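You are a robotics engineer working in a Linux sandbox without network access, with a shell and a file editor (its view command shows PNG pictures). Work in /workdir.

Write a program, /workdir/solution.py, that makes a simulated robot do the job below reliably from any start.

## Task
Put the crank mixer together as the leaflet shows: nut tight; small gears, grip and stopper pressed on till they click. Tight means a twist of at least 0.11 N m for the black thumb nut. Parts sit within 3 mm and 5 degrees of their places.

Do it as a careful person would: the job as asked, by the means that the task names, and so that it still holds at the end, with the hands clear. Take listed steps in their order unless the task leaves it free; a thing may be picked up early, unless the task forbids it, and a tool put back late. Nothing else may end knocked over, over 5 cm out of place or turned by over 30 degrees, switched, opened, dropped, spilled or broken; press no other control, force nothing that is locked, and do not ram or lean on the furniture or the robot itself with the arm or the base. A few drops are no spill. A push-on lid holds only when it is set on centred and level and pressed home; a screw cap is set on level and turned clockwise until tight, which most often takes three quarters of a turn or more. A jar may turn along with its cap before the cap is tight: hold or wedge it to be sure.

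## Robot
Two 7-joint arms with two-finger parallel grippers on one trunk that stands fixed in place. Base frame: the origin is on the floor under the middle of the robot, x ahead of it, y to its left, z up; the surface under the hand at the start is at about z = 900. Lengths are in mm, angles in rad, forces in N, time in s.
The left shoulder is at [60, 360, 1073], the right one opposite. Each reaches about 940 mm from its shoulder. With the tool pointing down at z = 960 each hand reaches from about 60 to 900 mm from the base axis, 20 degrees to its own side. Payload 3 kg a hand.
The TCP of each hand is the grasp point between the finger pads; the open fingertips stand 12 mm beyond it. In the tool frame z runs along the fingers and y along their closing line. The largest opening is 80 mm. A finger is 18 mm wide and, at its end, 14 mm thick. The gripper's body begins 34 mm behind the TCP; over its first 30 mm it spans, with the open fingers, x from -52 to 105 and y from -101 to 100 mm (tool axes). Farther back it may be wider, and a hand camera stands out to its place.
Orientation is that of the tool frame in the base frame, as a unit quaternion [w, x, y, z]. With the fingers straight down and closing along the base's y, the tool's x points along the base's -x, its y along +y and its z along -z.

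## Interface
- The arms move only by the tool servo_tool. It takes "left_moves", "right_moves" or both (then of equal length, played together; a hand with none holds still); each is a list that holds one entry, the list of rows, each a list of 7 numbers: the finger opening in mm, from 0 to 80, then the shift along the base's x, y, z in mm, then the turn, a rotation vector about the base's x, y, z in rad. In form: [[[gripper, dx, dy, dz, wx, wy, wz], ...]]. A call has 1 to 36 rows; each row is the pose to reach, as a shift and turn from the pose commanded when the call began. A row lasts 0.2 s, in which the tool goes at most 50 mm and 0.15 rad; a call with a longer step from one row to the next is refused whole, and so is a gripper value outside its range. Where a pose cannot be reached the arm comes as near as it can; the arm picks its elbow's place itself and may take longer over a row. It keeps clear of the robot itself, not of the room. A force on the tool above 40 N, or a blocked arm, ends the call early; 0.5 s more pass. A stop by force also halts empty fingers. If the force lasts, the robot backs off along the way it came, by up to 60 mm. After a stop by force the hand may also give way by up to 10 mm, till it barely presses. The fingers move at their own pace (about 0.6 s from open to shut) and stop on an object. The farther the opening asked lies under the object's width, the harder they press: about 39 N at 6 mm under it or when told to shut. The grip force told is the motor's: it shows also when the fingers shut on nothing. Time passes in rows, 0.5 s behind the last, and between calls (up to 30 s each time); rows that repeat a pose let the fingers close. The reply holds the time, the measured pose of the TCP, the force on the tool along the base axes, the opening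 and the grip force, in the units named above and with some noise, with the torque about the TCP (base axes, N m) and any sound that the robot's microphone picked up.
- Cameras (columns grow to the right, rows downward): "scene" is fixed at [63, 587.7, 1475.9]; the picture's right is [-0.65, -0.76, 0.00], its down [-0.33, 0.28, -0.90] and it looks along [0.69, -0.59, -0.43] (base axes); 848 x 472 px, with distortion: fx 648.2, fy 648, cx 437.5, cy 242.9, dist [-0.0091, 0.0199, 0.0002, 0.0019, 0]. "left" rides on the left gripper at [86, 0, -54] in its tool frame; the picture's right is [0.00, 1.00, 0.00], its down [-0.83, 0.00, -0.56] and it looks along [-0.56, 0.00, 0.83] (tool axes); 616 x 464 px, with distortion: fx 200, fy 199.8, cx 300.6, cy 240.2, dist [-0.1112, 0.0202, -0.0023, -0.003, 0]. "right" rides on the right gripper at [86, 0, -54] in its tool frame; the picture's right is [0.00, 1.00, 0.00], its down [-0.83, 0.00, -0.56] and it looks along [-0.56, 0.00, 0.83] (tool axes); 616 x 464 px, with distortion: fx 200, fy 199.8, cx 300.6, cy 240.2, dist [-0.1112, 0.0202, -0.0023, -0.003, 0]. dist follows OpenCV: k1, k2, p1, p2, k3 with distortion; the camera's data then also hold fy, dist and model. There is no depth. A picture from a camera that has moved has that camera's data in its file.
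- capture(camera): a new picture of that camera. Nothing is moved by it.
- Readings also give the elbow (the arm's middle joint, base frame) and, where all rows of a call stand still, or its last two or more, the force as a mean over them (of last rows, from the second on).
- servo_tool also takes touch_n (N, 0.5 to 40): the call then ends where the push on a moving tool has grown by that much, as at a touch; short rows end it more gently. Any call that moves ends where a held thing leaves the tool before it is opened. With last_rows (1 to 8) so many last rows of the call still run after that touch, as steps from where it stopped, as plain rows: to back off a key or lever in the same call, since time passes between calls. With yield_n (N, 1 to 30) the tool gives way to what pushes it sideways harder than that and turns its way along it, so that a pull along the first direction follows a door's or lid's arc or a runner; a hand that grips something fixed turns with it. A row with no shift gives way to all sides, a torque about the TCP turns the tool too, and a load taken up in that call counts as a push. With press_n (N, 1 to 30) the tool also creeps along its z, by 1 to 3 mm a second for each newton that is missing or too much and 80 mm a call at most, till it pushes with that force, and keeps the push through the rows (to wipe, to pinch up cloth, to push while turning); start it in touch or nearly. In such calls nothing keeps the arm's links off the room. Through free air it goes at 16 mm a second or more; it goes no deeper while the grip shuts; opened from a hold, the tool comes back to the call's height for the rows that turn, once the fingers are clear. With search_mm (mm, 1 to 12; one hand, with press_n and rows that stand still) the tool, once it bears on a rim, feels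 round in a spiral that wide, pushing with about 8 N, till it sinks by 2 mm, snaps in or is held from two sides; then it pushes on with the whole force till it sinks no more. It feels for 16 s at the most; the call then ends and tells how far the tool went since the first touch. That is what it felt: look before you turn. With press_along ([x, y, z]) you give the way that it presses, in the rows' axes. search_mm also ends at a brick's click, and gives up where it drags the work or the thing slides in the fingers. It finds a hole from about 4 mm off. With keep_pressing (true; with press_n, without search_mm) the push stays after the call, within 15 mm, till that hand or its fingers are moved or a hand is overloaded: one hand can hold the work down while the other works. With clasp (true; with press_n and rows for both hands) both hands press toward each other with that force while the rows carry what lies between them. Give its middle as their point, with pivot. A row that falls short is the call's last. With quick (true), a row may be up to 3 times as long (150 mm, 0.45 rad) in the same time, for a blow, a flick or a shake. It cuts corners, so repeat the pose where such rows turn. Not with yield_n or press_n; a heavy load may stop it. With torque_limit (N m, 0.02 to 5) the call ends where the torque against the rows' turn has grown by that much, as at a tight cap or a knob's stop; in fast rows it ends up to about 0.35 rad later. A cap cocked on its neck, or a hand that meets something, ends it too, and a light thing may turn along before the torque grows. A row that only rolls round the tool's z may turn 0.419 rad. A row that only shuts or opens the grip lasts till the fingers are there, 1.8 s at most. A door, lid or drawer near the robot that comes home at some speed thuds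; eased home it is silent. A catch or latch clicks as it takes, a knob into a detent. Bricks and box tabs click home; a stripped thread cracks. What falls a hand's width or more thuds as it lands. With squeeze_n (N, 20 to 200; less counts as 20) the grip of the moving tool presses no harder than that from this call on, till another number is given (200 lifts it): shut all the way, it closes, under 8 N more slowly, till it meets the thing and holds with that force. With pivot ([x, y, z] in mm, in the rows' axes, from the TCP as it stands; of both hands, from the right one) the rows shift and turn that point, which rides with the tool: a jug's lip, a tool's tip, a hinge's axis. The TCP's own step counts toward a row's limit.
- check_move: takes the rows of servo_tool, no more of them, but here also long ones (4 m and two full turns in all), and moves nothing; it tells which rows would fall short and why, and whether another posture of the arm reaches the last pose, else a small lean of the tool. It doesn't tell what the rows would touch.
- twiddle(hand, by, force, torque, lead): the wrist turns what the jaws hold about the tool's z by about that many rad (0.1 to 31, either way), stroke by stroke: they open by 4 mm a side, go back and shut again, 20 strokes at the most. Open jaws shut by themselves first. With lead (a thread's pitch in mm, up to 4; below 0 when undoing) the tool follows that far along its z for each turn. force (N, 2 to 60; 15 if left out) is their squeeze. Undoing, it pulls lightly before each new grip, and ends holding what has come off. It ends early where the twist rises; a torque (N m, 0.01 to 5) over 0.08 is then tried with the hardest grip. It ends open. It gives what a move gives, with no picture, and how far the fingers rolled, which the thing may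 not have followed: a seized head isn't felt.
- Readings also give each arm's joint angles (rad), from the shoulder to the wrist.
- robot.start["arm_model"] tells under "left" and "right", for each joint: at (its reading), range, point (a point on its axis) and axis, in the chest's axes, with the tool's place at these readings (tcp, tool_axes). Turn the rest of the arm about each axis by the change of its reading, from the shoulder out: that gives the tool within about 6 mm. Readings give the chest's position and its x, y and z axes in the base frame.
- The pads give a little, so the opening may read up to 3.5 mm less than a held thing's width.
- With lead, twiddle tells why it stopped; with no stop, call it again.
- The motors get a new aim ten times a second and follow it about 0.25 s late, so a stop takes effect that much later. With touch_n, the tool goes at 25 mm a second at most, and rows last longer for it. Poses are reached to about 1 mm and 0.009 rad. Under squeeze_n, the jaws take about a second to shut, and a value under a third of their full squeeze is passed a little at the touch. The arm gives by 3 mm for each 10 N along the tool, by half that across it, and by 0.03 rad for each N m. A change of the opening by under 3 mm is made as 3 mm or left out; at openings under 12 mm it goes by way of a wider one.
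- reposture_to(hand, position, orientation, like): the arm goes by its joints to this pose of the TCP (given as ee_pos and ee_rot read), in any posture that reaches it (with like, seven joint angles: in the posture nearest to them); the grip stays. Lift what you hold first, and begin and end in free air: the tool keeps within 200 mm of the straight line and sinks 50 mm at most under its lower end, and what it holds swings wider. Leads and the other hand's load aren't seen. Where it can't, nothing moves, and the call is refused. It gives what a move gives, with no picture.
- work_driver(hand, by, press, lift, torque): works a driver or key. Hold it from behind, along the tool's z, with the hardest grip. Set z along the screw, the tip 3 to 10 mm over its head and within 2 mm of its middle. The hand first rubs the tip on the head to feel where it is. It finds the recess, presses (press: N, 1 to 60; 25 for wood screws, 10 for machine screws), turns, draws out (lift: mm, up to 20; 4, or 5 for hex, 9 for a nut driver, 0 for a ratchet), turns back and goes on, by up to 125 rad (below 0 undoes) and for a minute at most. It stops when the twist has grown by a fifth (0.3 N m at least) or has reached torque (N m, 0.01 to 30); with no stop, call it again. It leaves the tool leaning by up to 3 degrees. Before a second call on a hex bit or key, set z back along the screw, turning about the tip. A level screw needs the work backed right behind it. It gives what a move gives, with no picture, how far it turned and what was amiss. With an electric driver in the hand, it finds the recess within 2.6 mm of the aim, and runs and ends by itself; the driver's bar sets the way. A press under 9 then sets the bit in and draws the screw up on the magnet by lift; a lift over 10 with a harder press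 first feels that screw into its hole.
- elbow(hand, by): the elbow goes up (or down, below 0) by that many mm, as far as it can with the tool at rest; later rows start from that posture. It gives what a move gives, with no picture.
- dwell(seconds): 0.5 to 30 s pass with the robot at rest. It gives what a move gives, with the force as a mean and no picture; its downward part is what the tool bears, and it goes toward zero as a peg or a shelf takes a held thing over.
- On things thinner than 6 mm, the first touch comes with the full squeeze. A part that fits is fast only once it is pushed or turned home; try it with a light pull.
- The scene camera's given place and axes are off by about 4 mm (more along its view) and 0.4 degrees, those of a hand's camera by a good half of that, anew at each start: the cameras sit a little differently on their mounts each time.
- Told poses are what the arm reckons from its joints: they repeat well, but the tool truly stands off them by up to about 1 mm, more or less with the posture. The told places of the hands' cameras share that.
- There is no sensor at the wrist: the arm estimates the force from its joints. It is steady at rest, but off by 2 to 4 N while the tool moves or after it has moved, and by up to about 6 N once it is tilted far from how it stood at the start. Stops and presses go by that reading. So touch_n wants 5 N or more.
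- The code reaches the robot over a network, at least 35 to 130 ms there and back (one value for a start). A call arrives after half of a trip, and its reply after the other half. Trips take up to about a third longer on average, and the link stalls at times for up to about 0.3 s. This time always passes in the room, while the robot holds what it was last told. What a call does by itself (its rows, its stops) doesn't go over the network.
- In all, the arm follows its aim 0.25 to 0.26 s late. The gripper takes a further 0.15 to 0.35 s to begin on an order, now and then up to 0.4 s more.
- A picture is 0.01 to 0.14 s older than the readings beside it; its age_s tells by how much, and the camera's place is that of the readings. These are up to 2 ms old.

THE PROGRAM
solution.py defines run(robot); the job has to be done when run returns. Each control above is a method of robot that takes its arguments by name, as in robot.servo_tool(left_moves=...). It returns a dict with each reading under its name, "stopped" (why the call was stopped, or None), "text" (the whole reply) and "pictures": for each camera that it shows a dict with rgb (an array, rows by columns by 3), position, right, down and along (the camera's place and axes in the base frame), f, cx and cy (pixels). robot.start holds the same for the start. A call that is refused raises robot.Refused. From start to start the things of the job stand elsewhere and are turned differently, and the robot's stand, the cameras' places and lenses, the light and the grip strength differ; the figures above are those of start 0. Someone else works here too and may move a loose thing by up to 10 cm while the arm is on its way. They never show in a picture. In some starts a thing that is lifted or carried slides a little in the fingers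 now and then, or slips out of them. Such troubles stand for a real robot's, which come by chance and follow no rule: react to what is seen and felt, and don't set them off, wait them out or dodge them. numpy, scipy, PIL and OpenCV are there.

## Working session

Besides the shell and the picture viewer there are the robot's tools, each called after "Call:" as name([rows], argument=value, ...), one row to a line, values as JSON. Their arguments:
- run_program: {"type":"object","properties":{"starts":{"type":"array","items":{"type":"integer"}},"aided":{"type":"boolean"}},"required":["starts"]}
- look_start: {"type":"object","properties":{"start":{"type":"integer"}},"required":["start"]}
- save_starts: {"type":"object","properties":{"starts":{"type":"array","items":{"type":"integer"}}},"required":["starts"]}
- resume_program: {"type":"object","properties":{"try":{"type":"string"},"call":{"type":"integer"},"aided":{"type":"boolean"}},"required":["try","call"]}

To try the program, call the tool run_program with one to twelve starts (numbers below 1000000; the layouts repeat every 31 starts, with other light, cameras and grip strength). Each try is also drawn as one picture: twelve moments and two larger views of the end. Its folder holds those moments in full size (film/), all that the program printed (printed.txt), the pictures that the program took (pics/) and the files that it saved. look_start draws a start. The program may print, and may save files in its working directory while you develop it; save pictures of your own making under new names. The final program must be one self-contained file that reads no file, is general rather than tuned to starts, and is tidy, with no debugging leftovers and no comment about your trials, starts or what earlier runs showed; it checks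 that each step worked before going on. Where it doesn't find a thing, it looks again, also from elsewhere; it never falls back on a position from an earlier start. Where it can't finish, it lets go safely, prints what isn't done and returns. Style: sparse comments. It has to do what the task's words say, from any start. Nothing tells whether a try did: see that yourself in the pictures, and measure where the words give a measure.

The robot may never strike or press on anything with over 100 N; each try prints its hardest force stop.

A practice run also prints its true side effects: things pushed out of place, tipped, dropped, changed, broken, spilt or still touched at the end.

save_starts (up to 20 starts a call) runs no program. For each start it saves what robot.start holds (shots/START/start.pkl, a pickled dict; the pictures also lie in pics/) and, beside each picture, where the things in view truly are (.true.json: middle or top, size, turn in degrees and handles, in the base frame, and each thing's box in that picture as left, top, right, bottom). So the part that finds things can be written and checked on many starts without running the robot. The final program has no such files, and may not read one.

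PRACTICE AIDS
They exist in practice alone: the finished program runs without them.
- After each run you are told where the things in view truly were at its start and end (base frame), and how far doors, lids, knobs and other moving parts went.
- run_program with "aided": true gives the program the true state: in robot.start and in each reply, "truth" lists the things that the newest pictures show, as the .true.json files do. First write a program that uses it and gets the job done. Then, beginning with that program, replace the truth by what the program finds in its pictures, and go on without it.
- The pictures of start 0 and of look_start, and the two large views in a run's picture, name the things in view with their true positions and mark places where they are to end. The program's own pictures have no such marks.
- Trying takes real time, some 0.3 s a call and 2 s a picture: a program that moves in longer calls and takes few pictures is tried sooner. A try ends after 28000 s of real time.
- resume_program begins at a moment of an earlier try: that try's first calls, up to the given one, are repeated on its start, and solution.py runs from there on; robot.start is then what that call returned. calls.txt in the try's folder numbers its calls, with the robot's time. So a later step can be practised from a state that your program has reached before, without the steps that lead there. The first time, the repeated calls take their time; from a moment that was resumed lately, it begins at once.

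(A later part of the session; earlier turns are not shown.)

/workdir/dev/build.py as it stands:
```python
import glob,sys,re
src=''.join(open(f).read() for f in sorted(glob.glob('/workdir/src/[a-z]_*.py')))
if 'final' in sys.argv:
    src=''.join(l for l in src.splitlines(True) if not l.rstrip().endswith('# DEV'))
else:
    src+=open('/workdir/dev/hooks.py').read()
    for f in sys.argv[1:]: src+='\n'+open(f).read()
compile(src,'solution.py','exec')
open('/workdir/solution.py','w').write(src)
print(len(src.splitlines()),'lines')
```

```bash
cd /workdir; cat src/c_motion.py; cat dev/sim_plan.py; cat dev/x_flip.py
```

```text
# ---------------------------------------------------------------- motion

TIP = 12.0
GIVE = 0.65  # mm that the arm yields for each newton


def tool_at(stance):
    """A stance is the TCP's x, y and z, the hand's heading and its tilt about the closing line."""
    return Pose(stance[:3], turn(UP * stance[3]) @ turn((0, -stance[4], 0)) @ np.diag([-1.0, 1.0, -1.0]))


def raised(stance, by):
    return stance + (0, 0, by, 0, 0)


def tip_depth(tilt):
    return TIP * np.cos(tilt) + 9 * abs(np.sin(tilt))


def fingertips(point, heading, tilt=0.0):
    """The stance over a point in which the fingers reach down to it."""
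    return np.r_[point + tip_depth(tilt) * UP, heading, tilt]


def carrying(held, foot, heading):
    """The stance in which a part, held so in the tool's frame, stands upright with its foot at this point."""
    stance = np.array([0, 0, 0, heading, np.arctan2(-held.R[0, 2], -held.R[2, 2])])
    stance[:3] = foot - tool_at(stance)(held.p)
    return stance


def clearance(stance, opening, cloud):
    points = tool_at(stance).inv()(cloud[cloud[:, 2] > stance[2] - 30])
    points = points[(abs(points[:, :2]) < 125).all(1)]
    folded = np.c_[points[:, 0], abs(points[:, 1]) - opening / 2, points[:, 2]]
    return min([s.distance(points[points[:, 2] < -18]).min(initial=99) for s in (*BODY.solids, WRIST)] +
               [s.distance(folded[(abs(folded) < (26, 45, 40)).all(1)]).min(initial=99) for s in FINGER.solids])


class Arm:
    REACH = 710.0
    CROSSING = 215.0  # beyond this it would come near the other, parked hand

    def __init__(self, robot, name):
        self.robot, self.name, self.side = robot, name, 1 if name == 'left' else -1
        model = robot.start['arm_model'][name]
        self.shoulder = robot.start['chest position'] + np.dot(model['point'][0], robot.start['chest axes'])
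        self.roll_range = np.sort(self.side * np.array(model['range'][6])) + (0.25, -0.25)
        self.bias, self.opening, self.holding, self.clicked = 0.0, 80.0, False, False
        self.read(robot.start)
        self.aim, self.trust = self.tool, 1
        picture = robot.start['pictures'][name]
        self.mount = self.tool.inv() @ told_camera(picture)
        self.first_view = View(picture, self.mount, self.tool, self.width)

    def read(self, reply):
        self.position, self.rotation, force, moment, self.joints, self.width = (reply[f'{self.name}_{key}'] for key in (
            'ee_pos', 'ee_rot', 'wrist_force', 'moment', 'joint angles', 'gripper_width'))
        self.tool = Pose(self.position + self.bias * UP, Rotation.from_quat(np.roll(self.rotation, -1)).as_matrix())
        self.push, self.twist, self.wrist_roll = force[2], moment[2], self.side * self.joints[6]
        self.clicked |= 'snap' in reply['text']

    def call(self, control, **arguments):
        try:
            reply = control(**arguments)
        except self.robot.Refused as refusal:
            raise Trouble(f'a move was refused ({refusal})') from refusal
        self.read(reply)
        return reply

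    def look(self):
        return View(self.robot.capture(camera=self.name)['pictures'][self.name], self.mount, self.tool, self.width)

    def calibrate(self, views):
        self.mount = calibrate([self.first_view, *views])
        for view in (self.first_view, *views):
            view.remount(self.mount)

    def bearing(self, point):
        return np.arctan2(point[1] - self.shoulder[1], point[0] - self.shoulder[0])

    @property
    def stance(self):
        R, near = self.aim.R, self.bearing(self.aim.p) + self.wrist_roll
        return np.r_[self.aim.p, near + wrap(np.arctan2(-R[0, 1], R[1, 1]) - near), np.arctan2(-R[2, 0], -R[2, 2])]

    def stretch(self, stance):
        """Distance from the shoulder to the wrist."""
        axis = tool_at(stance).R[:, 2]
        way = stance[:3] - 207 * axis - self.shoulder
        return np.hypot(norm(way - (way @ axis) * axis) - 88, way @ axis)

    def reaches(self, stance):
        """A hand that already holds its part may stretch a little further than was planned."""
        return self.stretch(stance) <= self.REACH + 2 * self.holding and self.side * stance[1] > -self.CROSSING

    def unwound(self, stance):
        """The stance with its heading within the wrist's range, None if there is none."""
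        low, high = self.bearing(stance) + self.roll_range
        heading = low + (stance[3] - low) % (2 * np.pi)
        return np.r_[stance[:3], heading, stance[4]] if heading <= high else None

    def drawn_in(self, stance):
        stance = np.array(stance, float)
        inward = (self.shoulder - stance[:3])[:2]
        for _ in range(250):
            if self.stretch(stance) <= self.REACH + 2:
                break
            stance[:2] += inward / norm(inward)
        return stance

    def send(self, rows, **options):
        """Plays rows of shift and turn; says whether the call was cut short."""
        moves = [[[float(self.opening), *map(float, row)] for row in rows]]
        reply = self.call(self.robot.servo_tool, **{f'{self.name}_moves': moves}, **options)

        # Rows count from the commanded pose, which is not told: it is tracked as a running mean of the readings.
        aim = Pose(self.aim.p + rows[-1][:3], turn(rows[-1][3:]) @ self.aim.R)
        if 'press_n' in options:
            self.aim, self.trust = self.tool.moved(-GIVE * self.push * UP), 0
        elif reply['stopped'] or norm(aim.p - self.tool.p) > 2.5:
            self.aim, self.trust = self.tool, 0
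        elif np.any(rows) and 'touch_n' not in options:
            self.trust = min(self.trust + 1, 6)
            self.aim = Pose(aim.p + (self.tool.p - aim.p) / self.trust,
                            turn(rotvec(self.tool.R @ aim.R.T) / self.trust) @ aim.R)
        else:
            self.aim = aim

        if self.holding and self.width < 2:
            self.holding = False
            raise Trouble('it slipped out of the fingers')
        return reply['stopped']

    def go(self, *goals, **options):
        """Straight from goal to goal. With touch_n it goes slowly and says whether it touched something."""
        path, here = [], self.stance
        for goal in goals:
            way = goal - here
            steps = (4, 4, 2.8) if 'touch_n' in options else (33, 33, 25 if way[2] > 0 else 14)
            n = int(max(norm(way[:3] / steps), norm(way[3:]) / 0.13)) + 1
            path += [tool_at(self.drawn_in(here + way * (i + 1) / n)) for i in range(n)]
            here = goal
        size = 36 if 'touch_n' in options else 22
        for i in range(0, len(path), size):
            stopped = self.send([np.r_[t.p - self.aim.p, rotvec(t.R @ self.aim.R.T)] for t in path[i:i + size]], **options)
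            if stopped and 'touch_n' not in options:
                raise Trouble(f'the arm was {stopped}')
            if stopped:
                return True
        return False

    @property
    def wandered(self):
        """Moving in loops twists the upper arm bit by bit, which in the end swings the elbow out into the room."""
        return abs(self.joints[2]) > 0.55

    def raise_elbow(self):
        self.call(self.robot.reposture_to, hand=self.name, position=list(self.position), orientation=list(self.rotation),
                  like=[float(angle) for angle in np.multiply(self.joints, (0, 1, 0, 1, 0, 1, 1))])
        self.aim, self.trust = self.tool, 0

    def jaws(self, opening, **options):
        self.opening, self.holding = opening, False
        self.send([np.zeros(6)], **options)

    def shut_on(self, width):
        self.jaws(0)
        if abs(self.width - width) > min(3.5, width / 2):
            self.jaws(min(79, max(width, self.width) + 15))
            raise Lost('the fingers did not close on it')

    def roll(self, by, **options):
        n = int(abs(by) / 0.41) + 1
        self.send([np.r_[np.zeros(5), by * (i + 1) / n] for i in range(n)], **options)

    def mean_twist(self, **options):
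        """The torque against turning clockwise. A single reading is too rough, so this is the mean over many steps."""
        twists = []
        for _ in range(16):
            self.roll(-0.028, **options)
            twists.append(self.twist)
        return np.mean(twists[2:])

    def press(self, force, way=np.zeros(3), **options):
        """Bears down with this force, and slides that way meanwhile."""
        n = int(min(norm(way) / 6, 29)) + 1
        rows = [np.r_[way * np.clip((i - 3) / n, 0, 1), 0, 0, 0] for i in range(n + 5)]
        self.send(rows, press_n=force, press_along=[0, 0, -1], **options)

    def ease(self):
        """Takes the push off, so that the hand doesn't jump when it lets go."""
        if self.push > 5:
            self.go(raised(self.stance, GIVE * (self.push - 2)))
exec(open('/workdir/dev/feas.py').read())
import collections
class Done(Exception): pass
def sim(seed):
    rng=np.random.default_rng(seed)
    jx,jy=rng.choice([660,660,710]),rng.choice([-60,-10,40,90])
    j=job_at(jx,jy); fake_drag(j); j.place_jar()
    i=rng.choice([3,3,4,4,9,10]); part=j.parts[i]
    for p in j.parts[:i]: p.fitted=p.done=True
    start=part.pose.p; part.pose=None; cloud=j.obstacles()
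    while True:
        xy=start[:2]+(j.base.p-start)[:2]*rng.uniform(0,0.8)+rng.normal(0,25,2)
        if j.board.holds(xy,20) and norm(cloud[:,:2]-xy).min()>part.shape.span+3 and norm(xy-j.base.p[:2])>63+part.shape.span: break
    t=rng.choice([0,1,1,2]); part.pose=upright(*xy,964,rng.uniform(-3.14,3.14))@part.shape.resting(t); log=[]
    def pick(arm,p,stance):
        j.active=arm; p.held=tool_at(stance).inv()@p.pose
        if sys._getframe(1).f_code.co_name=='fit': raise Done
        log.append(sys._getframe(1).f_code.co_name)
    def put_down(arm,p,stance):
        pose=tool_at(stance)@p.held; p.held=None; p.pose=j.resting(p.shape,pose,pose.tipped)
    j.pick,j.put_down=pick,put_down
    for k in range(3):
        try: j.fit(part)
        except Done: return part.shape.name,t,True,k,log,xy-j.base.p[:2]
        except Trouble as e: log.append('|')
    return part.shape.name,t,False,3,log,(xy-j.base.p[:2]).round(),j.base.p,part.pose.p.round(),part.pose.tipped
if __name__=='__main__':
    C=collections.Counter()
    for seed in range(int(sys.argv[1]),int(sys.argv[2])):
        r=sim(seed); C[r[0],int(r[1]),r[2]]+=1
        if not r[2]: print(seed,*r,flush=True)
    print(sorted(C.items()))
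_bring1 = Job.bring_over
_S['most'] = 16
_S['flips'] = 2
def bring_over(self, arm, part):
    if part.shape is PINION and _S['flips'] > (part is self.parts[3]):
        _S['flips'] -= 1
        rng = np.random.default_rng(int(abs(arm.tool.p).sum() * 100))
        cloud = self.obstacles()
        spots = self.board.spots(10, 45)
        for spot in rng.permutation(spots):
            if norm((cloud - spot)[:, :2]).min() < 45 or abs(spot[1] - self.base.p[1]) > 300 or spot[0] > self.board.middle[0] + 40: continue
            o = self.rated(arm, [np.r_[spot + rng.uniform(62, 78) * UP, h, -rng.uniform(1.42, 1.6)] for h in arm.side * np.array([1.05, 1.3, 1.55])], 35, cloud, 8, 80, arm.stance[3], 1)
            if o: break
        print('   dev drop at', o[0][1])
        self.travel(arm, o[0][1]); arm.jaws(40)
        raise Trouble('it slipped out of the fingers (dev)')
    return _bring1(self, arm, part)
Job.bring_over = bring_over
_asm = Job.assemble
def assemble(self, part):
    if part.shape is WHEEL: raise Missing('dev end')
    return _asm(self, part)
Job.assemble = assemble
```

```bash
cd /workdir; cat src/a_geometry.py
```

```text
"""Assembles the crank mixer. Parts are found by fitting their shapes to the hand cameras' pictures."""
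import copy

import cv2
import numpy as np
from scipy.spatial import ConvexHull
from scipy.spatial.transform import Rotation

QUARTER = np.pi / 2
UP = np.array([0.0, 0.0, 1.0])
HEADINGS = np.arange(24) * np.pi / 12
STANDING, LYING, INVERTED = range(3)
SLUMPED = 7 / 6  # in quarter turns: a small gear that lies on its teeth and its hub
COUNTER = 900.0


class Trouble(Exception):
    """A step did not work."""


class Lost(Trouble):
    """Something is not where it was thought to be."""


class Missing(Exception):
    """Something is nowhere to be seen."""


# ---------------------------------------------------------------- geometry

def turn(vector):
    return Rotation.from_rotvec(vector).as_matrix()


def rotvec(matrix):
    return Rotation.from_matrix(matrix).as_rotvec()


def wrap(angle, period=2 * np.pi):
    return (angle + period / 2) % period - period / 2


def norm(v):
    return np.linalg.norm(v, axis=-1)


def lattice(*axes):
    return np.stack(np.meshgrid(*axes, indexing='ij'), -1).reshape(-1, len(axes))


def around(reach, step):
    n = int(reach / step + 0.5)
    return np.arange(-n, n + 1) * step


def off_path(points, a, b):
    """Level distance of the points from the line from a to b."""
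    way, points = (b - a)[:2], points[..., :2] - a[:2]
    return norm(points - np.clip(points @ way / (way @ way + 1e-9), 0, 1)[..., None] * way)


class Pose:
    def __init__(self, p=(0, 0, 0), R=np.eye(3)):
        self.p, self.R = np.array(p, float), R

    def __call__(self, points):
        return np.asarray(points, float) @ self.R.T + self.p

    def __matmul__(self, other):
        return Pose(self(other.p), self.R @ other.R)

    def inv(self):
        return Pose(-self.p @ self.R, self.R.T)

    def moved(self, shift):
        return Pose(self.p + shift, self.R)

    @property
    def yaw(self):
        return np.arctan2(self.R[1, 0] - self.R[0, 1], self.R[0, 0] + self.R[1, 1])

    @property
    def tipped(self):
        """In quarter turns: STANDING, LYING or INVERTED."""
        return round(np.arccos(np.clip(self.R[2, 2], -1, 1)) / QUARTER)

    @property
    def lies(self):
        return self.tipped == LYING


def upright(x, y, z, yaw=0.0):
    return Pose((x, y, z), turn(UP * yaw))


class Solid:
    """A convex piece of a shape, with sample points along its edges."""

    def __init__(self, corners, paint, step=1.5):
        hull = ConvexHull(corners)
        self.corners, self.paint, self.step = hull.points[hull.vertices], paint, step
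        self.planes = np.unique(hull.equations.round(4), axis=0)
        faces, samples = hull.equations[:, :3], []
        for i, (triangle, neighbours) in enumerate(zip(hull.simplices, hull.neighbors)):
            for k, j in enumerate(neighbours):
                if j > i and faces[i] @ faces[j] < 0.9999:
                    a, b = hull.points[np.delete(triangle, k)]
                    n = int(norm(b - a) / step) + 1
                    samples += [np.r_[a + (b - a) * (m + 0.5) / n, (b - a) / norm(b - a), faces[i], faces[j]]
                                for m in range(n)]
        self.edges = np.array(samples)

    def crossing(self, points, eye):
        """Whether each line from a point to the eye meets the solid: before the point, and at all."""
        way = eye - points
        way /= norm(way)[:, None]
        gap = -(points @ self.planes[:, :3].T + self.planes[:, 3] + 0.15)
        slope = way @ self.planes[:, :3].T
        t = gap / np.where(abs(slope) < 1e-9, 1e-9, slope)
        enter, leave = np.where(slope < 0, t, -1e9).max(1), np.where(slope >= 0, t, 1e9).min(1)
        return (enter < leave) & (leave > 0), enter < leave

    def distance(self, points):
        return (points @ self.planes[:, :3].T + self.planes[:, 3]).max(-1)


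def circle(r, z, x=0, y=0, n=None):
    n = n or int(np.clip(3 * r, 20, 64))
    a = np.arange(n) * 2 * np.pi / n
    return np.c_[x + r * np.cos(a), y + r * np.sin(a), np.full(n, z)]


def lathe(paint, *profile, x=0, y=0):
    widest = max(r for r, _ in profile)
    n = int(np.clip(3 * widest, 20, 64))
    return Solid(np.vstack([circle(r, z, x, y, n) for r, z in profile]), paint, 1.5 + widest / 25)


def box(paint, xs, ys, zs):
    return Solid(lattice(xs, ys, zs), paint, 2.5)


def rod(paint, a, b, r):
    way = np.subtract(b, a) / norm(np.subtract(b, a))
    side = np.cross(way, [0.3, 0.8, 0.5])
    side /= norm(side)
    ring = circle(r, 0, n=8)[:, :2] @ [side, np.cross(way, side)]
    return Solid(np.vstack([ring + a, ring + b]), paint, 3)


def ring(r, z, x=0, y=0):
    """The rim of a hole in a face that looks up, as edge samples."""
    points = circle(r, z, x, y, int(np.clip(4 * r, 20, 100)))
    return np.c_[points, np.cross(UP, points - [x, y, z]) / r]


def line(a, b):
    a, b = np.array(a, float), np.array(b, float)
    n = int(norm(b - a))
    return np.array([np.r_[a + (b - a) * (m + 0.5) / n, (b - a) / norm(b - a)] for m in range(n)])


class Shape:
    """Solids and marks (edges drawn on them). period: the turn after which it looks the same, 0 if it is round."""

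    def __init__(self, name, paint, solids, marks=(), period=0.0):
        self.name, self.paint, self.solids, self.period = name, paint, solids, period
        self.marks = np.vstack([np.zeros((0, 6)), *marks])
        self.corners = np.vstack([s.corners for s in solids] + [self.marks[:, :3]])
        self.radius, self.height = norm(self.corners[:, :2]).max(), self.corners[:, 2].max()
        self.centre = (self.corners.min(0) + self.corners.max(0)) / 2
        self.size = norm(self.corners - self.centre).max() if solids else 0
        painted = np.vstack([s.corners for s in solids if s.paint == paint] or [self.corners])
        self.middle = (painted.min(0) + painted.max(0)) / 2
        self.girth, self.span = np.ptp(painted[:, :2], axis=0).min() / 2, max(self.radius, self.height / 2)
        self.disc = len(painted) > 100 and not self.middle[:2].round().any()
        self.edges = np.vstack([np.zeros((0, 12))] + [s.edges for s in solids])
        self.owner = np.repeat(np.arange(len(solids)), [len(s.edges) for s in solids])
        points = np.vstack([self.edges[:, :3], self.corners])
        self.cloud = points[np.unique((points / 3).round(), axis=0, return_index=True)[1]]

    def joined(self, pieces):
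        """This shape with others set on it, each at a shift."""
        solids = [Solid(solid.corners + shift, solid.paint, solid.step) for shape, shift in pieces for solid in shape.solids]
        marks = [shape.marks + np.r_[shift, 0, 0, 0] for shape, shift in pieces]
        return Shape(self.name, self.paint, self.solids + solids, [self.marks, *marks], self.period)

    def resting(self, tipped):
        """Its pose on the plane z = 0 with its middle over the origin; lying, its top points along x."""
        R = turn((0, tipped * QUARTER, 0))
        return Pose(-np.r_[R[:2] @ self.middle, (self.corners @ R[2]).min()], R)

    def hides(self, pose, points, eye):
        back = pose.inv()
        points, eye, hidden = back(points), back(eye), np.zeros(len(points), bool)
        way = points - eye
        near = norm(np.cross(way, self.centre - eye)) < self.size * norm(way)
        if near.any():
            hidden[near] = np.any([s.crossing(points[near], eye)[0] for s in self.solids], 0)
        return hidden

    def outline(self, eye):
        """Points and directions of the edges that stand out as seen from the eye, in the shape's frame."""
        e = self.edges
        way = eye - e[:, :3]
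        turning = (way * e[:, 6:9]).sum(1) * (way * e[:, 9:]).sum(1) < 0
        e, owner = e[turning], self.owner[turning]
        outside, keep = e[:, :3] + 0.2 * (e[:, 6:9] + e[:, 9:]), np.ones(len(e), bool)
        tone = np.array([s.paint for s in self.solids])[owner]
        for i, solid in enumerate(self.solids):
            before, at_all = solid.crossing(outside, eye)
            keep &= (owner == i) | ~np.where(tone == solid.paint, at_all, before)
        found = np.vstack([self.marks[~self.hides(Pose(), self.marks[:, :3], eye)], e[keep, :6]])
        return found[:, :3], found[:, 3:]


# The parts' own dimensions, each with its foot at z = 0 and turned as in the finished mixer.
PIN_Y, THROW, FILLER_X = 27.0, 52.0, -45.0


def beater_core(y=0, foot=0):
    profiles = [(6, 0), (6, 30)], [(3.5, 30), (3.5, 97), (2, 99)], [(6, 60), (6, 77)]
    return [lathe('metal', *np.add(profile, (0, foot)), y=y) for profile in profiles]


def beater_wires():
    bends = [(6, 5), (17, 5), (23, 11), (23, 45), (6, 62)]
    wires = []
    for angle in QUARTER * (np.arange(4) + 0.5):
        path = [(r * np.cos(angle), r * np.sin(angle), z) for r, z in bends]
        wires += [rod('metal', a, b, 1.2) for a, b in zip(path, path[1:])]
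    return wires


def jar_with(beaters):
    solids = [lathe('teal', (63, 0), (63, 5))]
    for i, y in enumerate((-PIN_Y, PIN_Y)):
        solids += beater_core(y, 9) if i < beaters else [lathe('metal', (2.8, 9), (2.8, 35), (1.5, 37), y=y)]
    return Shape('jar', 'teal', solids, [ring(58.3, 92), ring(62, 91)], 2 * np.pi if beaters == 1 else np.pi)


JARS = [jar_with(beaters) for beaters in range(3)]
JAR = JARS[0]
FOOT = Shape('jar foot', 'teal', JAR.solids[:1], [ring(60.5, 5.2)])
GLASS = Shape('jar wall', 'glass', [lathe('glass', (r, 0), (r, 92)) for r in (58.5, 62)])
BEATER = Shape('beater', 'metal', beater_core() + beater_wires(), period=QUARTER)
PEG = Shape('peg', 'wood', [lathe('wood', (3, 0), (3, 22))])
LID = Shape('lid', 'white', [lathe('white', (64, 7.5), (64, 12)), lathe('white', (56, 0), (56, 8)),
                             lathe('metal', (3.7, 12), (3.7, 52.5), (2.5, 54)),
                             box('white', (22, 25), (-40, 40), (12, 23)), box('white', (-25, -22), (-40, 40), (12, 23))],
            [ring(4.5, 12, y=-PIN_Y), ring(4.5, 12, y=PIN_Y), ring(8.5, 12, x=FILLER_X)], 2 * np.pi)
RAILS = Shape('rails', 'white', [], [line((x, -40, 23.1), (x, 40, 23.1)) for x in (-25, -21.8, 21.8, 25)])
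PINION = Shape('small gear', 'red', [lathe('red', (9.5, 0), (9.5, 8)), lathe('red', (7, 8), (7, 12.2), (6.2, 13))],
               [ring(3.6, 0), ring(3.6, 13)])
WHEEL = Shape('large gear', 'yellow', [lathe('yellow', (18.7, 0), (18.7, 8)), lathe('yellow', (9.2, 8), (9.2, 17.5)),
                                       lathe('yellow', (7, 17.5), (7, 29.3), (6.3, 30))], [ring(3.9, 30)])
COVER = Shape('cover', 'teal', [box('teal', (-29, 29), (-45, 45), (0, 17))], [ring(9.7, 17)], np.pi)
CRANK = Shape('crank', 'white', [lathe('white', (12, 0), (12, 11)), box('white', (-8, 8), (-THROW, 0), (0, 8)),
                                 lathe('white', (8, 0), (8, 8), y=-THROW),
                                 lathe('metal', (3.9, 8), (3.9, 24), (2.8, 25), y=-THROW)], [ring(7.5, 11)], 2 * np.pi)
NUT = Shape('nut', 'black', [lathe('black', (11, 0), (11, 13), (8.8, 16))])
GRIP = Shape('grip', 'red', [lathe('red', (8.3, 0), (8.3, 18)), lathe('red', (8.3, 18), (11, 22), (11, 28), (7, 32))])
CRANK_WITH_GRIP = CRANK.joined([(GRIP, (0, -THROW, 8))])
STOPPER = Shape('stopper', 'teal', [lathe('teal', (7.6, 0), (7.6, 7)), lathe('teal', (10.3, 7), (10.3, 19), (8.5, 21))])

FINGER = Shape('finger', 'black', [box('black', (-9.5, 9.5), (0.5, 15), (-7, 12)), Solid(np.vstack([
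    lattice((-9.5, 9.5), (9, 16), (4,)), lattice((-11, 11), (13, 30), (-18, -38))]), 'white')])
PALM = Shape('palm', 'white', [box('white', (-33, 33), (-101, 101), (-100, -37))])
BODY = Shape('hand', 'white', [box('white', (-52, 40), (-101, 101), (-100, -34)),
                               box('white', (40, 108), (-30, 30), (-100, -34))])
WRIST = lathe('white', (48, -260), (48, -100))
JAWS = Shape('jaws', 'white', [], [line(np.multiply(a, (1, s, 1)), np.multiply(b, (1, s, 1))) for s in (1, -1) for a, b in (
    ((8.2, 49.66, -3.4), (8.2, 49.66, 8.6)), ((8.2, 54.98, -3.4), (8.2, 54.98, 8.6)), ((8.2, 42, 10.5), (8.2, 53.5, 10.5)),
    ((7.2, 49, -4.55), (-8.8, 49, -4.55)), ((-9.8, 42, -4.6), (-9.8, 47.5, -4.6)), ((8.2, 57.3, -6.4), (8.2, 66, -19.9)),
    ((8.2, 67.17, -23), (8.2, 67.17, -31)), ((-9.8, 48.59, -5.9), (-9.8, 54.39, -16.9)))])
```

```bash
cd /workdir; cat src/b_vision.py; cat dev/feas.py
```

```text
# ---------------------------------------------------------------- vision

WOOD = np.array([0.22, -0.32, 5.05])  # log red/green, log blue/green, log brightness


class View:
    """A hand camera's picture, with the hand as it stood."""

    def __init__(self, picture, mount, tool, width):
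        self.focal = np.array([picture['f'], picture.get('fy', picture['f'])])
        self.centre = np.array([picture['cx'], picture['cy']]) - 0.5
        self.dist = np.array(picture.get('dist', np.zeros(5)), float)
        self.rgb = picture['rgb'].astype(np.float32)
        self.tool = tool
        self.hand = [(PALM, tool)] + [(FINGER, tool @ upright(0, s * width / 2, 0, (1 - s) * QUARTER)) for s in (1, -1)]
        self.remount(mount)
        smooth = cv2.GaussianBlur(self.rgb, (0, 0), 0.7)
        mixed = smooth @ np.float32([[0.25, 0.8, 0.3], [0.4, -0.8, 0.3], [0.15, 0, -0.6]])
        level = cv2.GaussianBlur(smooth.max(2), (0, 0), 2.5)[..., None] + 50
        gx, gy = (cv2.Scharr(mixed, -1, *d, scale=1 / 32) / level for d in ((1, 0), (0, 1)))
        self.tensor = np.dstack([(gx * gx).sum(2), (gx * gy).sum(2), (gy * gy).sum(2)])
        self.grain = max(0.008, 2.2 * np.sqrt(np.median(self.tensor[..., 0] + self.tensor[..., 2])))
        grid = lattice(np.arange(0, smooth.shape[1], 5), np.arange(0, 5 * smooth.shape[0] // 6, 5))
        grid = grid[(abs(self.hit(grid, COUNTER + 50)[:, :2] - (700, 0)) < (200, 430)).all(1)]
        self.paints = paints(smooth, grid)

    def remount(self, mount):
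        self.camera = self.tool @ mount
        self.eye = self.camera.p

    def distort(self, q):
        k1, k2, p1, p2, k3 = self.dist
        x, y = q[..., 0], q[..., 1]
        r2 = x * x + y * y
        k = 1 + r2 * (k1 + r2 * (k2 + r2 * k3))
        return np.stack([x * k + 2 * p1 * x * y + p2 * (r2 + 2 * x * x), y * k + p1 * (r2 + 2 * y * y) + 2 * p2 * x * y], -1)

    def pixel(self, points):
        q = (points - self.eye) @ self.camera.R
        q = q[..., :2] / np.maximum(q[..., 2:], 1e-3)
        return np.where(norm(q)[..., None] < 2.0, self.distort(np.clip(q, -2, 2)) * self.focal + self.centre, -99)

    def hit(self, pixels, z):
        aim = q = (np.asarray(pixels, float) - self.centre) / self.focal
        for _ in range(20):
            q = q + aim - self.distort(q)
        way = np.concatenate([q, np.ones_like(q[..., :1])], -1) @ self.camera.R.T
        return self.eye + way * ((z - self.eye[2]) / np.minimum(way[..., 2], -1e-3))[..., None]

    def inside(self, pixels, margin=4):
        return ((pixels > margin) & (pixels < np.array(self.rgb.shape[1::-1]) - margin - 1)).all(-1)

    def shows(self, points, others=()):
        free = self.inside(self.pixel(points))
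        for shape, pose in [*self.hand, *others]:
            free[free] = ~shape.hides(pose, points[free], self.eye)
        return free

    def cover(self, things, but=None):
        """The pixels that these shapes cover, but for their solids of one paint."""
        image = np.zeros(self.rgb.shape[:2], np.uint8)
        for shape, pose in things:
            for solid in shape.solids:
                pixels = self.pixel(pose(solid.corners))
                pixels = pixels[pixels[:, 0] != -99]
                if solid.paint != but and len(pixels) > 2:
                    cv2.fillConvexPoly(image, cv2.convexHull(np.int32(8 * pixels)), 1, shift=3)
        return image

    def contrast(self, pixels, normals):
        """Strength of the picture's edges across and along the given normals."""
        t = sample(self.tensor, pixels)
        x, y = normals[..., 0], normals[..., 1]
        across = np.maximum(t[..., 0] * x * x + 2 * t[..., 1] * x * y + t[..., 2] * y * y, 0)
        return np.sqrt(across), np.sqrt(np.maximum(t[..., 0] + t[..., 2] - across, 0))

    def agreement(self, pixels, normals):
        across, along = self.contrast(pixels, normals)
        return (across - along) / (across + along + self.grain)


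def paints(rgb, work):
    """Masks of the colours, judged against the wood among the work area's pixels so that the light doesn't matter."""
    log = np.log(rgb + 10)
    tones = np.dstack([log[..., 0] - log[..., 1], log[..., 2] - log[..., 1], log.max(2)])
    wood = tones[work[:, 1], work[:, 0]]
    wood = np.vstack([WOOD, wood[(abs(wood - WOOD) < (0.15, 0.16, 0.7)).all(1)]])
    a, b, light = np.moveaxis(tones - np.median(wood, 0), 2, 0)
    hue = b + 1.5 * a  # glare doesn't change it for wood
    masks = {'wood': (abs(a) < 0.1) & (abs(b) < 0.13) & (light > -0.5),
             'red': (hue > 0.2) & (a > 0.05), 'yellow': (hue < -0.12) & (a > -0.28) & (b < 0.12), 'teal': a < -0.3,
             'white': (abs(a + 0.17) < 0.14) & (b > 0.15) & (light > -0.6),
             'black': (abs(a + 0.12) < 0.2) & (b > 0.05) & (light < -0.7)}
    return {name: mask.astype(np.float32) for name, mask in masks.items()}


def told_camera(picture):
    u, _, vt = np.linalg.svd(np.array([picture['right'], picture['down'], picture['along']], float).T)
    return Pose(picture['position'], u @ vt)


def sample(image, pixels):
    flat = pixels.reshape(-1, 2).astype(np.float32)
    rows = np.pad(flat, ((0, -len(flat) % 1024 or 1024), (0, 0))).reshape(-1, 1024, 2)
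    values = cv2.remap(image, rows, None, cv2.INTER_LINEAR).reshape(-1, *image.shape[2:])
    return values[:len(flat)].reshape(pixels.shape[:-1] + image.shape[2:])


def edges_in(view, shape, pose, others=()):
    """The shape's visible edges: points in its own frame, and their normals in the picture."""
    points, ways = shape.outline(pose.inv()(view.eye))
    free = view.shows(pose(points), others)
    points, ways = points[free], ways[free]
    step = view.pixel(pose(points + 0.1 * ways)) - view.pixel(pose(points))
    return points, step[:, ::-1] * [1, -1] / (norm(step)[:, None] + 1e-9)


def quality(shape, pose, views, others=()):
    scores = [np.zeros(8)]
    for view in views:
        points, normals = edges_in(view, shape, pose, others)
        scores.append(view.agreement(view.pixel(pose(points)), normals))
    return float(np.concatenate(scores).mean())


def scan(shape, poses, shifts, views, others=()):
    """The pose, among the given ones moved by each of the shifts, whose edges agree best with the pictures."""
    best = (-1, poses[0])
    for pose in poses:
        total, count = np.zeros(len(shifts)), 8
        for view in views:
            points, normals = edges_in(view, shape, pose, others)
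            some = slice(None, None, len(points) // 160 + 1)
            total += view.agreement(view.pixel(pose(points[some]) + shifts[:, None]), normals[some]).sum(1)
            count += len(points[some])
        if total.max() / count > best[0]:
            best = (total.max() / count, pose.moved(shifts[total.argmax()]))
    return best[1]


def refine(shape, pose, views, spread, others=(), frame=None, blurs=(2.0, 1.3, 0.9, 0.9)):
    """Draws the shape's edges onto the pictures' edges. spread: how far it may shift and turn along the frame's axes."""
    frame = frame or Pose(pose.p)
    spread, start, state = np.array(spread, float), pose, np.zeros(6)
    offsets = around(6, 0.5)

    def placed(s):
        change = s * spread
        return frame @ Pose(change[:3], turn(change[3:])) @ frame.inv() @ start

    for blur in blurs:
        pose, slopes, profiles = placed(state), [], []
        for view in views:
            points, normals = edges_in(view, shape, pose, others)
            pixels = view.pixel(pose(points))
            slopes.append(np.stack([((view.pixel(placed(state + d)(points)) - pixels) * normals).sum(1) / 0.01
                                    for d in np.eye(6) * 0.01], 1))
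            across, along = view.contrast(pixels[:, None] + offsets[:, None] * normals[:, None], normals[:, None])
            strength = np.maximum(across - 0.5 * along, 0) ** 2
            profiles.append(strength / (strength.max(1, keepdims=True) + view.grain ** 2))
        slopes, profiles, step = np.vstack(slopes), np.vstack(profiles), np.zeros(6)
        for _ in range(12):
            pull = profiles * np.exp(-0.5 * ((offsets - (slopes @ step)[:, None]) / blur) ** 2)
            weight = pull.sum(1) / (pull.sum(1) + 1.5 * blur)
            aim = pull @ offsets / (pull.sum(1) + 1e-9)
            step = np.linalg.solve(slopes.T * weight @ slopes + np.eye(6), slopes.T @ (weight * aim) - state)
        state = state + step
    return placed(state)


def calibrate(views):
    """Where the camera really sits on its mount, from pictures that show the open fingers."""
    pose, camera, views = views[0].tool, views[0].camera, [copy.copy(view) for view in views]
    for view in views:
        view.camera, view.eye, view.hand = camera, camera.p, []
    for reach, step in ((1.0, 1.0), (0.2, 0.3)):
        shifts = lattice(around(5 * reach, step), around(5 * reach, step), around(10 * reach, 1.5 * step))
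        pose = scan(JAWS, [pose], shifts @ camera.R.T, views)
    pose = refine(JAWS, pose, views, (1.3, 1.3, 3, 0.004, 0.004, 0.004), frame=camera)
    return pose.inv() @ camera


class Board:
    """The wooden board: its height is where both cameras agree on its outline."""

    def __init__(self, views):
        ground = lattice(np.arange(400, 1000, 4), np.arange(-560, 560, 4)).reshape(150, -1, 2)

        def wood(z):
            points = np.dstack([ground, np.full(ground.shape[:2], z)])
            return [sample(v.paints['wood'], v.pixel(points)) > 0.5 for v in views]

        def overlap(z):
            masks = wood(z)
            return np.all(masks, 0).sum() / (np.any(masks, 0).sum() + 1)

        self.top = float(max(np.arange(COUNTER, COUNTER + 130, 3), key=overlap))
        mask = cv2.morphologyEx(np.any(wood(self.top), 0).astype(np.uint8), cv2.MORPH_OPEN, np.ones((7, 7)))
        count, labels, stats, _ = cv2.connectedComponentsWithStats(mask)
        if count < 2 or stats[1:, 4].max() < 5000:
            raise Trouble('the board is not in sight')
        inside = ground[labels == 1 + stats[1:, 4].argmax()]
        self.low, self.high = np.percentile(inside, [0.3, 99.7], axis=0)
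        self.middle = (self.low + self.high) / 2
        self.clutter = ground[~np.all(wood(self.top), 0) & self.holds(ground, 15)]

    def holds(self, xy, margin=0):
        return np.all((xy[..., :2] > self.low + margin) & (xy[..., :2] < self.high - margin), -1)

    def spots(self, step, margin):
        xy = lattice(*(np.arange(a + margin, b - margin, step) for a, b in zip(self.low, self.high)))
        return np.c_[xy, np.full(len(xy), self.top)]


def stencil(view, shape, pose):
    """The shape's coloured pixels and a band round the whole shape."""
    whole = view.cover([(shape, pose)])
    inner = whole * (1 - view.cover([(shape, pose)], shape.paint))
    size = 2 * int(2 + np.sqrt(inner.sum()) / 14) + 1
    return inner, cv2.dilate(inner, cv2.getStructuringElement(cv2.MORPH_ELLIPSE, (size, size))) * (1 - whole)


def likeness(view, shape, pose, others=()):
    """The share of the shape's colour where it would show, less the share right beside it."""
    free = 1 - view.cover([*view.hand, *others])
    inner, band = (mask * free for mask in stencil(view, shape, pose))
    paint = view.paints[shape.paint]
    return (paint * inner).sum() / (inner.sum() + 10) - (paint * band).sum() / (band.sum() + 10)


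def evidence(view, shape, pose, others=(), edge_weight=1):
    return likeness(view, shape, pose, others) + edge_weight * quality(shape, pose, [view], others)


def slide(view, shape, pose, paint, reach):
    """Moves the shape, level, to where its outline best holds the painted pixels. Gives the match and the pose."""
    inner, band = stencil(view, shape, pose)
    if inner.sum() < 15:
        return -1, pose
    x, y, w, h = cv2.boundingRect(inner + band)
    pattern = np.float32(inner / inner.sum() - band / band.sum())[y:y + h, x:x + w]
    reach = int(reach * max(w, h)) + 2
    match = cv2.matchTemplate(np.pad(paint, reach)[y:y + h + 2 * reach, x:x + w + 2 * reach], pattern, cv2.TM_CCORR)
    _, score, _, at = cv2.minMaxLoc(match)
    middle = pose(shape.middle)
    return score, pose.moved(view.hit(view.pixel(middle) + at - reach, middle[2]) - middle)


def settle(shape, pose, views, others=(), reach=2.5, swing=0.1):
    """The exact place of a shape that rests about at this pose."""
    free = shape.period or pose.lies
    axis, radius = (Pose(pose(shape.middle)), shape.span) if pose.lies else (Pose(pose.p), shape.radius)
    turns = around(swing, min(0.15, 2.0 / radius)) if free else [0]
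    shifts = lattice(around(reach, max(0.7, reach / 5)), around(reach, max(0.7, reach / 5)), [0])
    pose = scan(shape, [axis @ upright(0, 0, 0, a) @ axis.inv() @ pose for a in turns], shifts, views, others)
    return refine(shape, pose, views, (2, 2, 0.02, 1e-4, 1e-4, 0.06 if free else 1e-4), others)


def find_painted(shape, view, board, z, others=(), tipped=STANDING):
    """Places where the shape may rest at this height, the likeliest first."""
    rest = shape.resting(tipped)
    height = z + rest(shape.middle)[2]
    turns = HEADINGS if rest.lies else np.arange(0, shape.period, 0.1) if shape.period and not shape.disc else [0]
    paint = view.paints[shape.paint] * (1 - view.cover([*view.hand, *others]))
    rows, columns = np.nonzero(paint)
    paint[rows, columns] = board.holds(view.hit(np.c_[columns, rows], height), -10)
    _, _, stats, centres = cv2.connectedComponentsWithStats(paint.astype(np.uint8))
    swing = np.pi if rest.lies and shape is PINION else max(0.15, shape.disc * shape.period / 2)
    found = []
    for area, centre in zip(stats[1:, 4], centres[1:]):
        poses = [upright(*view.hit(centre, height)[:2], z, a) @ rest for a in turns]
        if area < 0.15 * stencil(view, shape, poses[0])[0].sum():
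            continue
        pose = max((slide(view, shape, pose, paint, 0.5) for pose in poses), key=lambda match: match[0])[1]
        score, pose = slide(view, shape, pose, paint, 0.1)
        if score > 0.35 and all(norm(pose.p - other.p) > shape.radius for other in found):
            found.append(settle(shape, pose, [view], others, swing=swing))
    return sorted(found, key=lambda pose: -likeness(view, shape, pose, others))


def find_beaters(views, board, others, lying):
    """Beaters have no colour of their own: they are where every view shows clutter along a line."""
    spots = board.spots(5 if lying else 2.5, 15)
    spots = spots[np.all([norm(spots - pose.p) > shape.radius + 10 for shape, pose in others], 0)]
    rests = [upright(0, 0, 0, a) @ BEATER.resting(lying) for a in (HEADINGS if lying else [0])]
    glass = [(GLASS, pose) for shape, pose in others if shape is JAR]
    totals = np.zeros((len(rests), len(spots)))
    for view in views:
        busy = np.sqrt(view.tensor[..., 0] + view.tensor[..., 2])
        busy = cv2.GaussianBlur(busy / (busy + 2 * view.grain), (0, 0), 1)
        free = 1 - cv2.dilate(view.cover([*view.hand, *others, *glass]), np.ones((5, 5)))
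        for total, rest in zip(totals, rests):
            points = spots[:, None] + rest(np.arange(3, 80, 8 if lying else 4)[:, None] * UP)
            behind = view.eye + (points - view.eye) * (view.eye[2] - board.top) / (view.eye[2] - points[..., 2:])
            pixels = view.pixel(points)
            shown = (sample(np.float32(free), pixels) > 0.9) & board.holds(behind, 10)
            total += (np.log(sample(busy, pixels) / 0.35 + 0.1) * shown).sum(1)
    found = []
    for _ in range(4):
        i, j = np.unravel_index(totals.argmax(), totals.shape)
        totals[:, norm(spots - spots[j]) < 35] = -np.inf
        seeds = [upright(*spots[j], a) @ rests[i] for a in (0, np.pi)[:1 + lying]]
        found += [settle(BEATER, seed, views, others, *((18, 0.2) if lying else (6, QUARTER / 2))) for seed in seeds]
    return found
exec(open('/workdir/dev/t.py').read())
def trace(*a): pass
class FB(Board):
    def __init__(s,c): s.top=964.; s.middle=np.array(c,float); s.low=s.middle-(153,388); s.high=s.middle+(153,388)
class FR: pass
def job_at(jx,jy):
    r=FR(); r.start=pickle.load(open('shots/0/start.pkl','rb'))
    j=Job(r); j.board=FB((jx+25,jy)); j.base=upright(jx,jy,964)
    offs=[(40,125),(125,125),(70,275),(-70,250),(-70,315),(-70,160),(95,-160),(-45,-136),(-45,-270),(95,-270),(25,-335)]
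    for p,o in zip(j.parts,offs): p.pose=upright(jx+o[0],jy+o[1],964)
    j.pegs=[p.pose for p in j.parts[:2]]
    for a in j.arms: a.aim=tool_at(np.array([480,330*a.side,1200,-0.3*a.side,0])); a.wrist_roll=0
    j.active=j.arms[0]
    return j
def fake_drag(j):
    def drag(goal): j.base=Pose(goal,j.base.R)
    j.drag_jar=drag
```

```bash
cd /workdir; python3 dev/build.py final; grep -n "DEV\|trace(\|note(\|note_\|truth\|open(" solution.py; awk 'length>125{print FILENAME": "FNR": "length}' solution.py; python3 -m pyflakes solution.py 2>&1 | head; rm -rf src_039; cp -r src src_039; cp solution.py dev/solution_039.py; ls runs | tail -3
```

```text
1654 lines
python3.13: No module named pyflakes
038_start166
038_start168
038_start169
```

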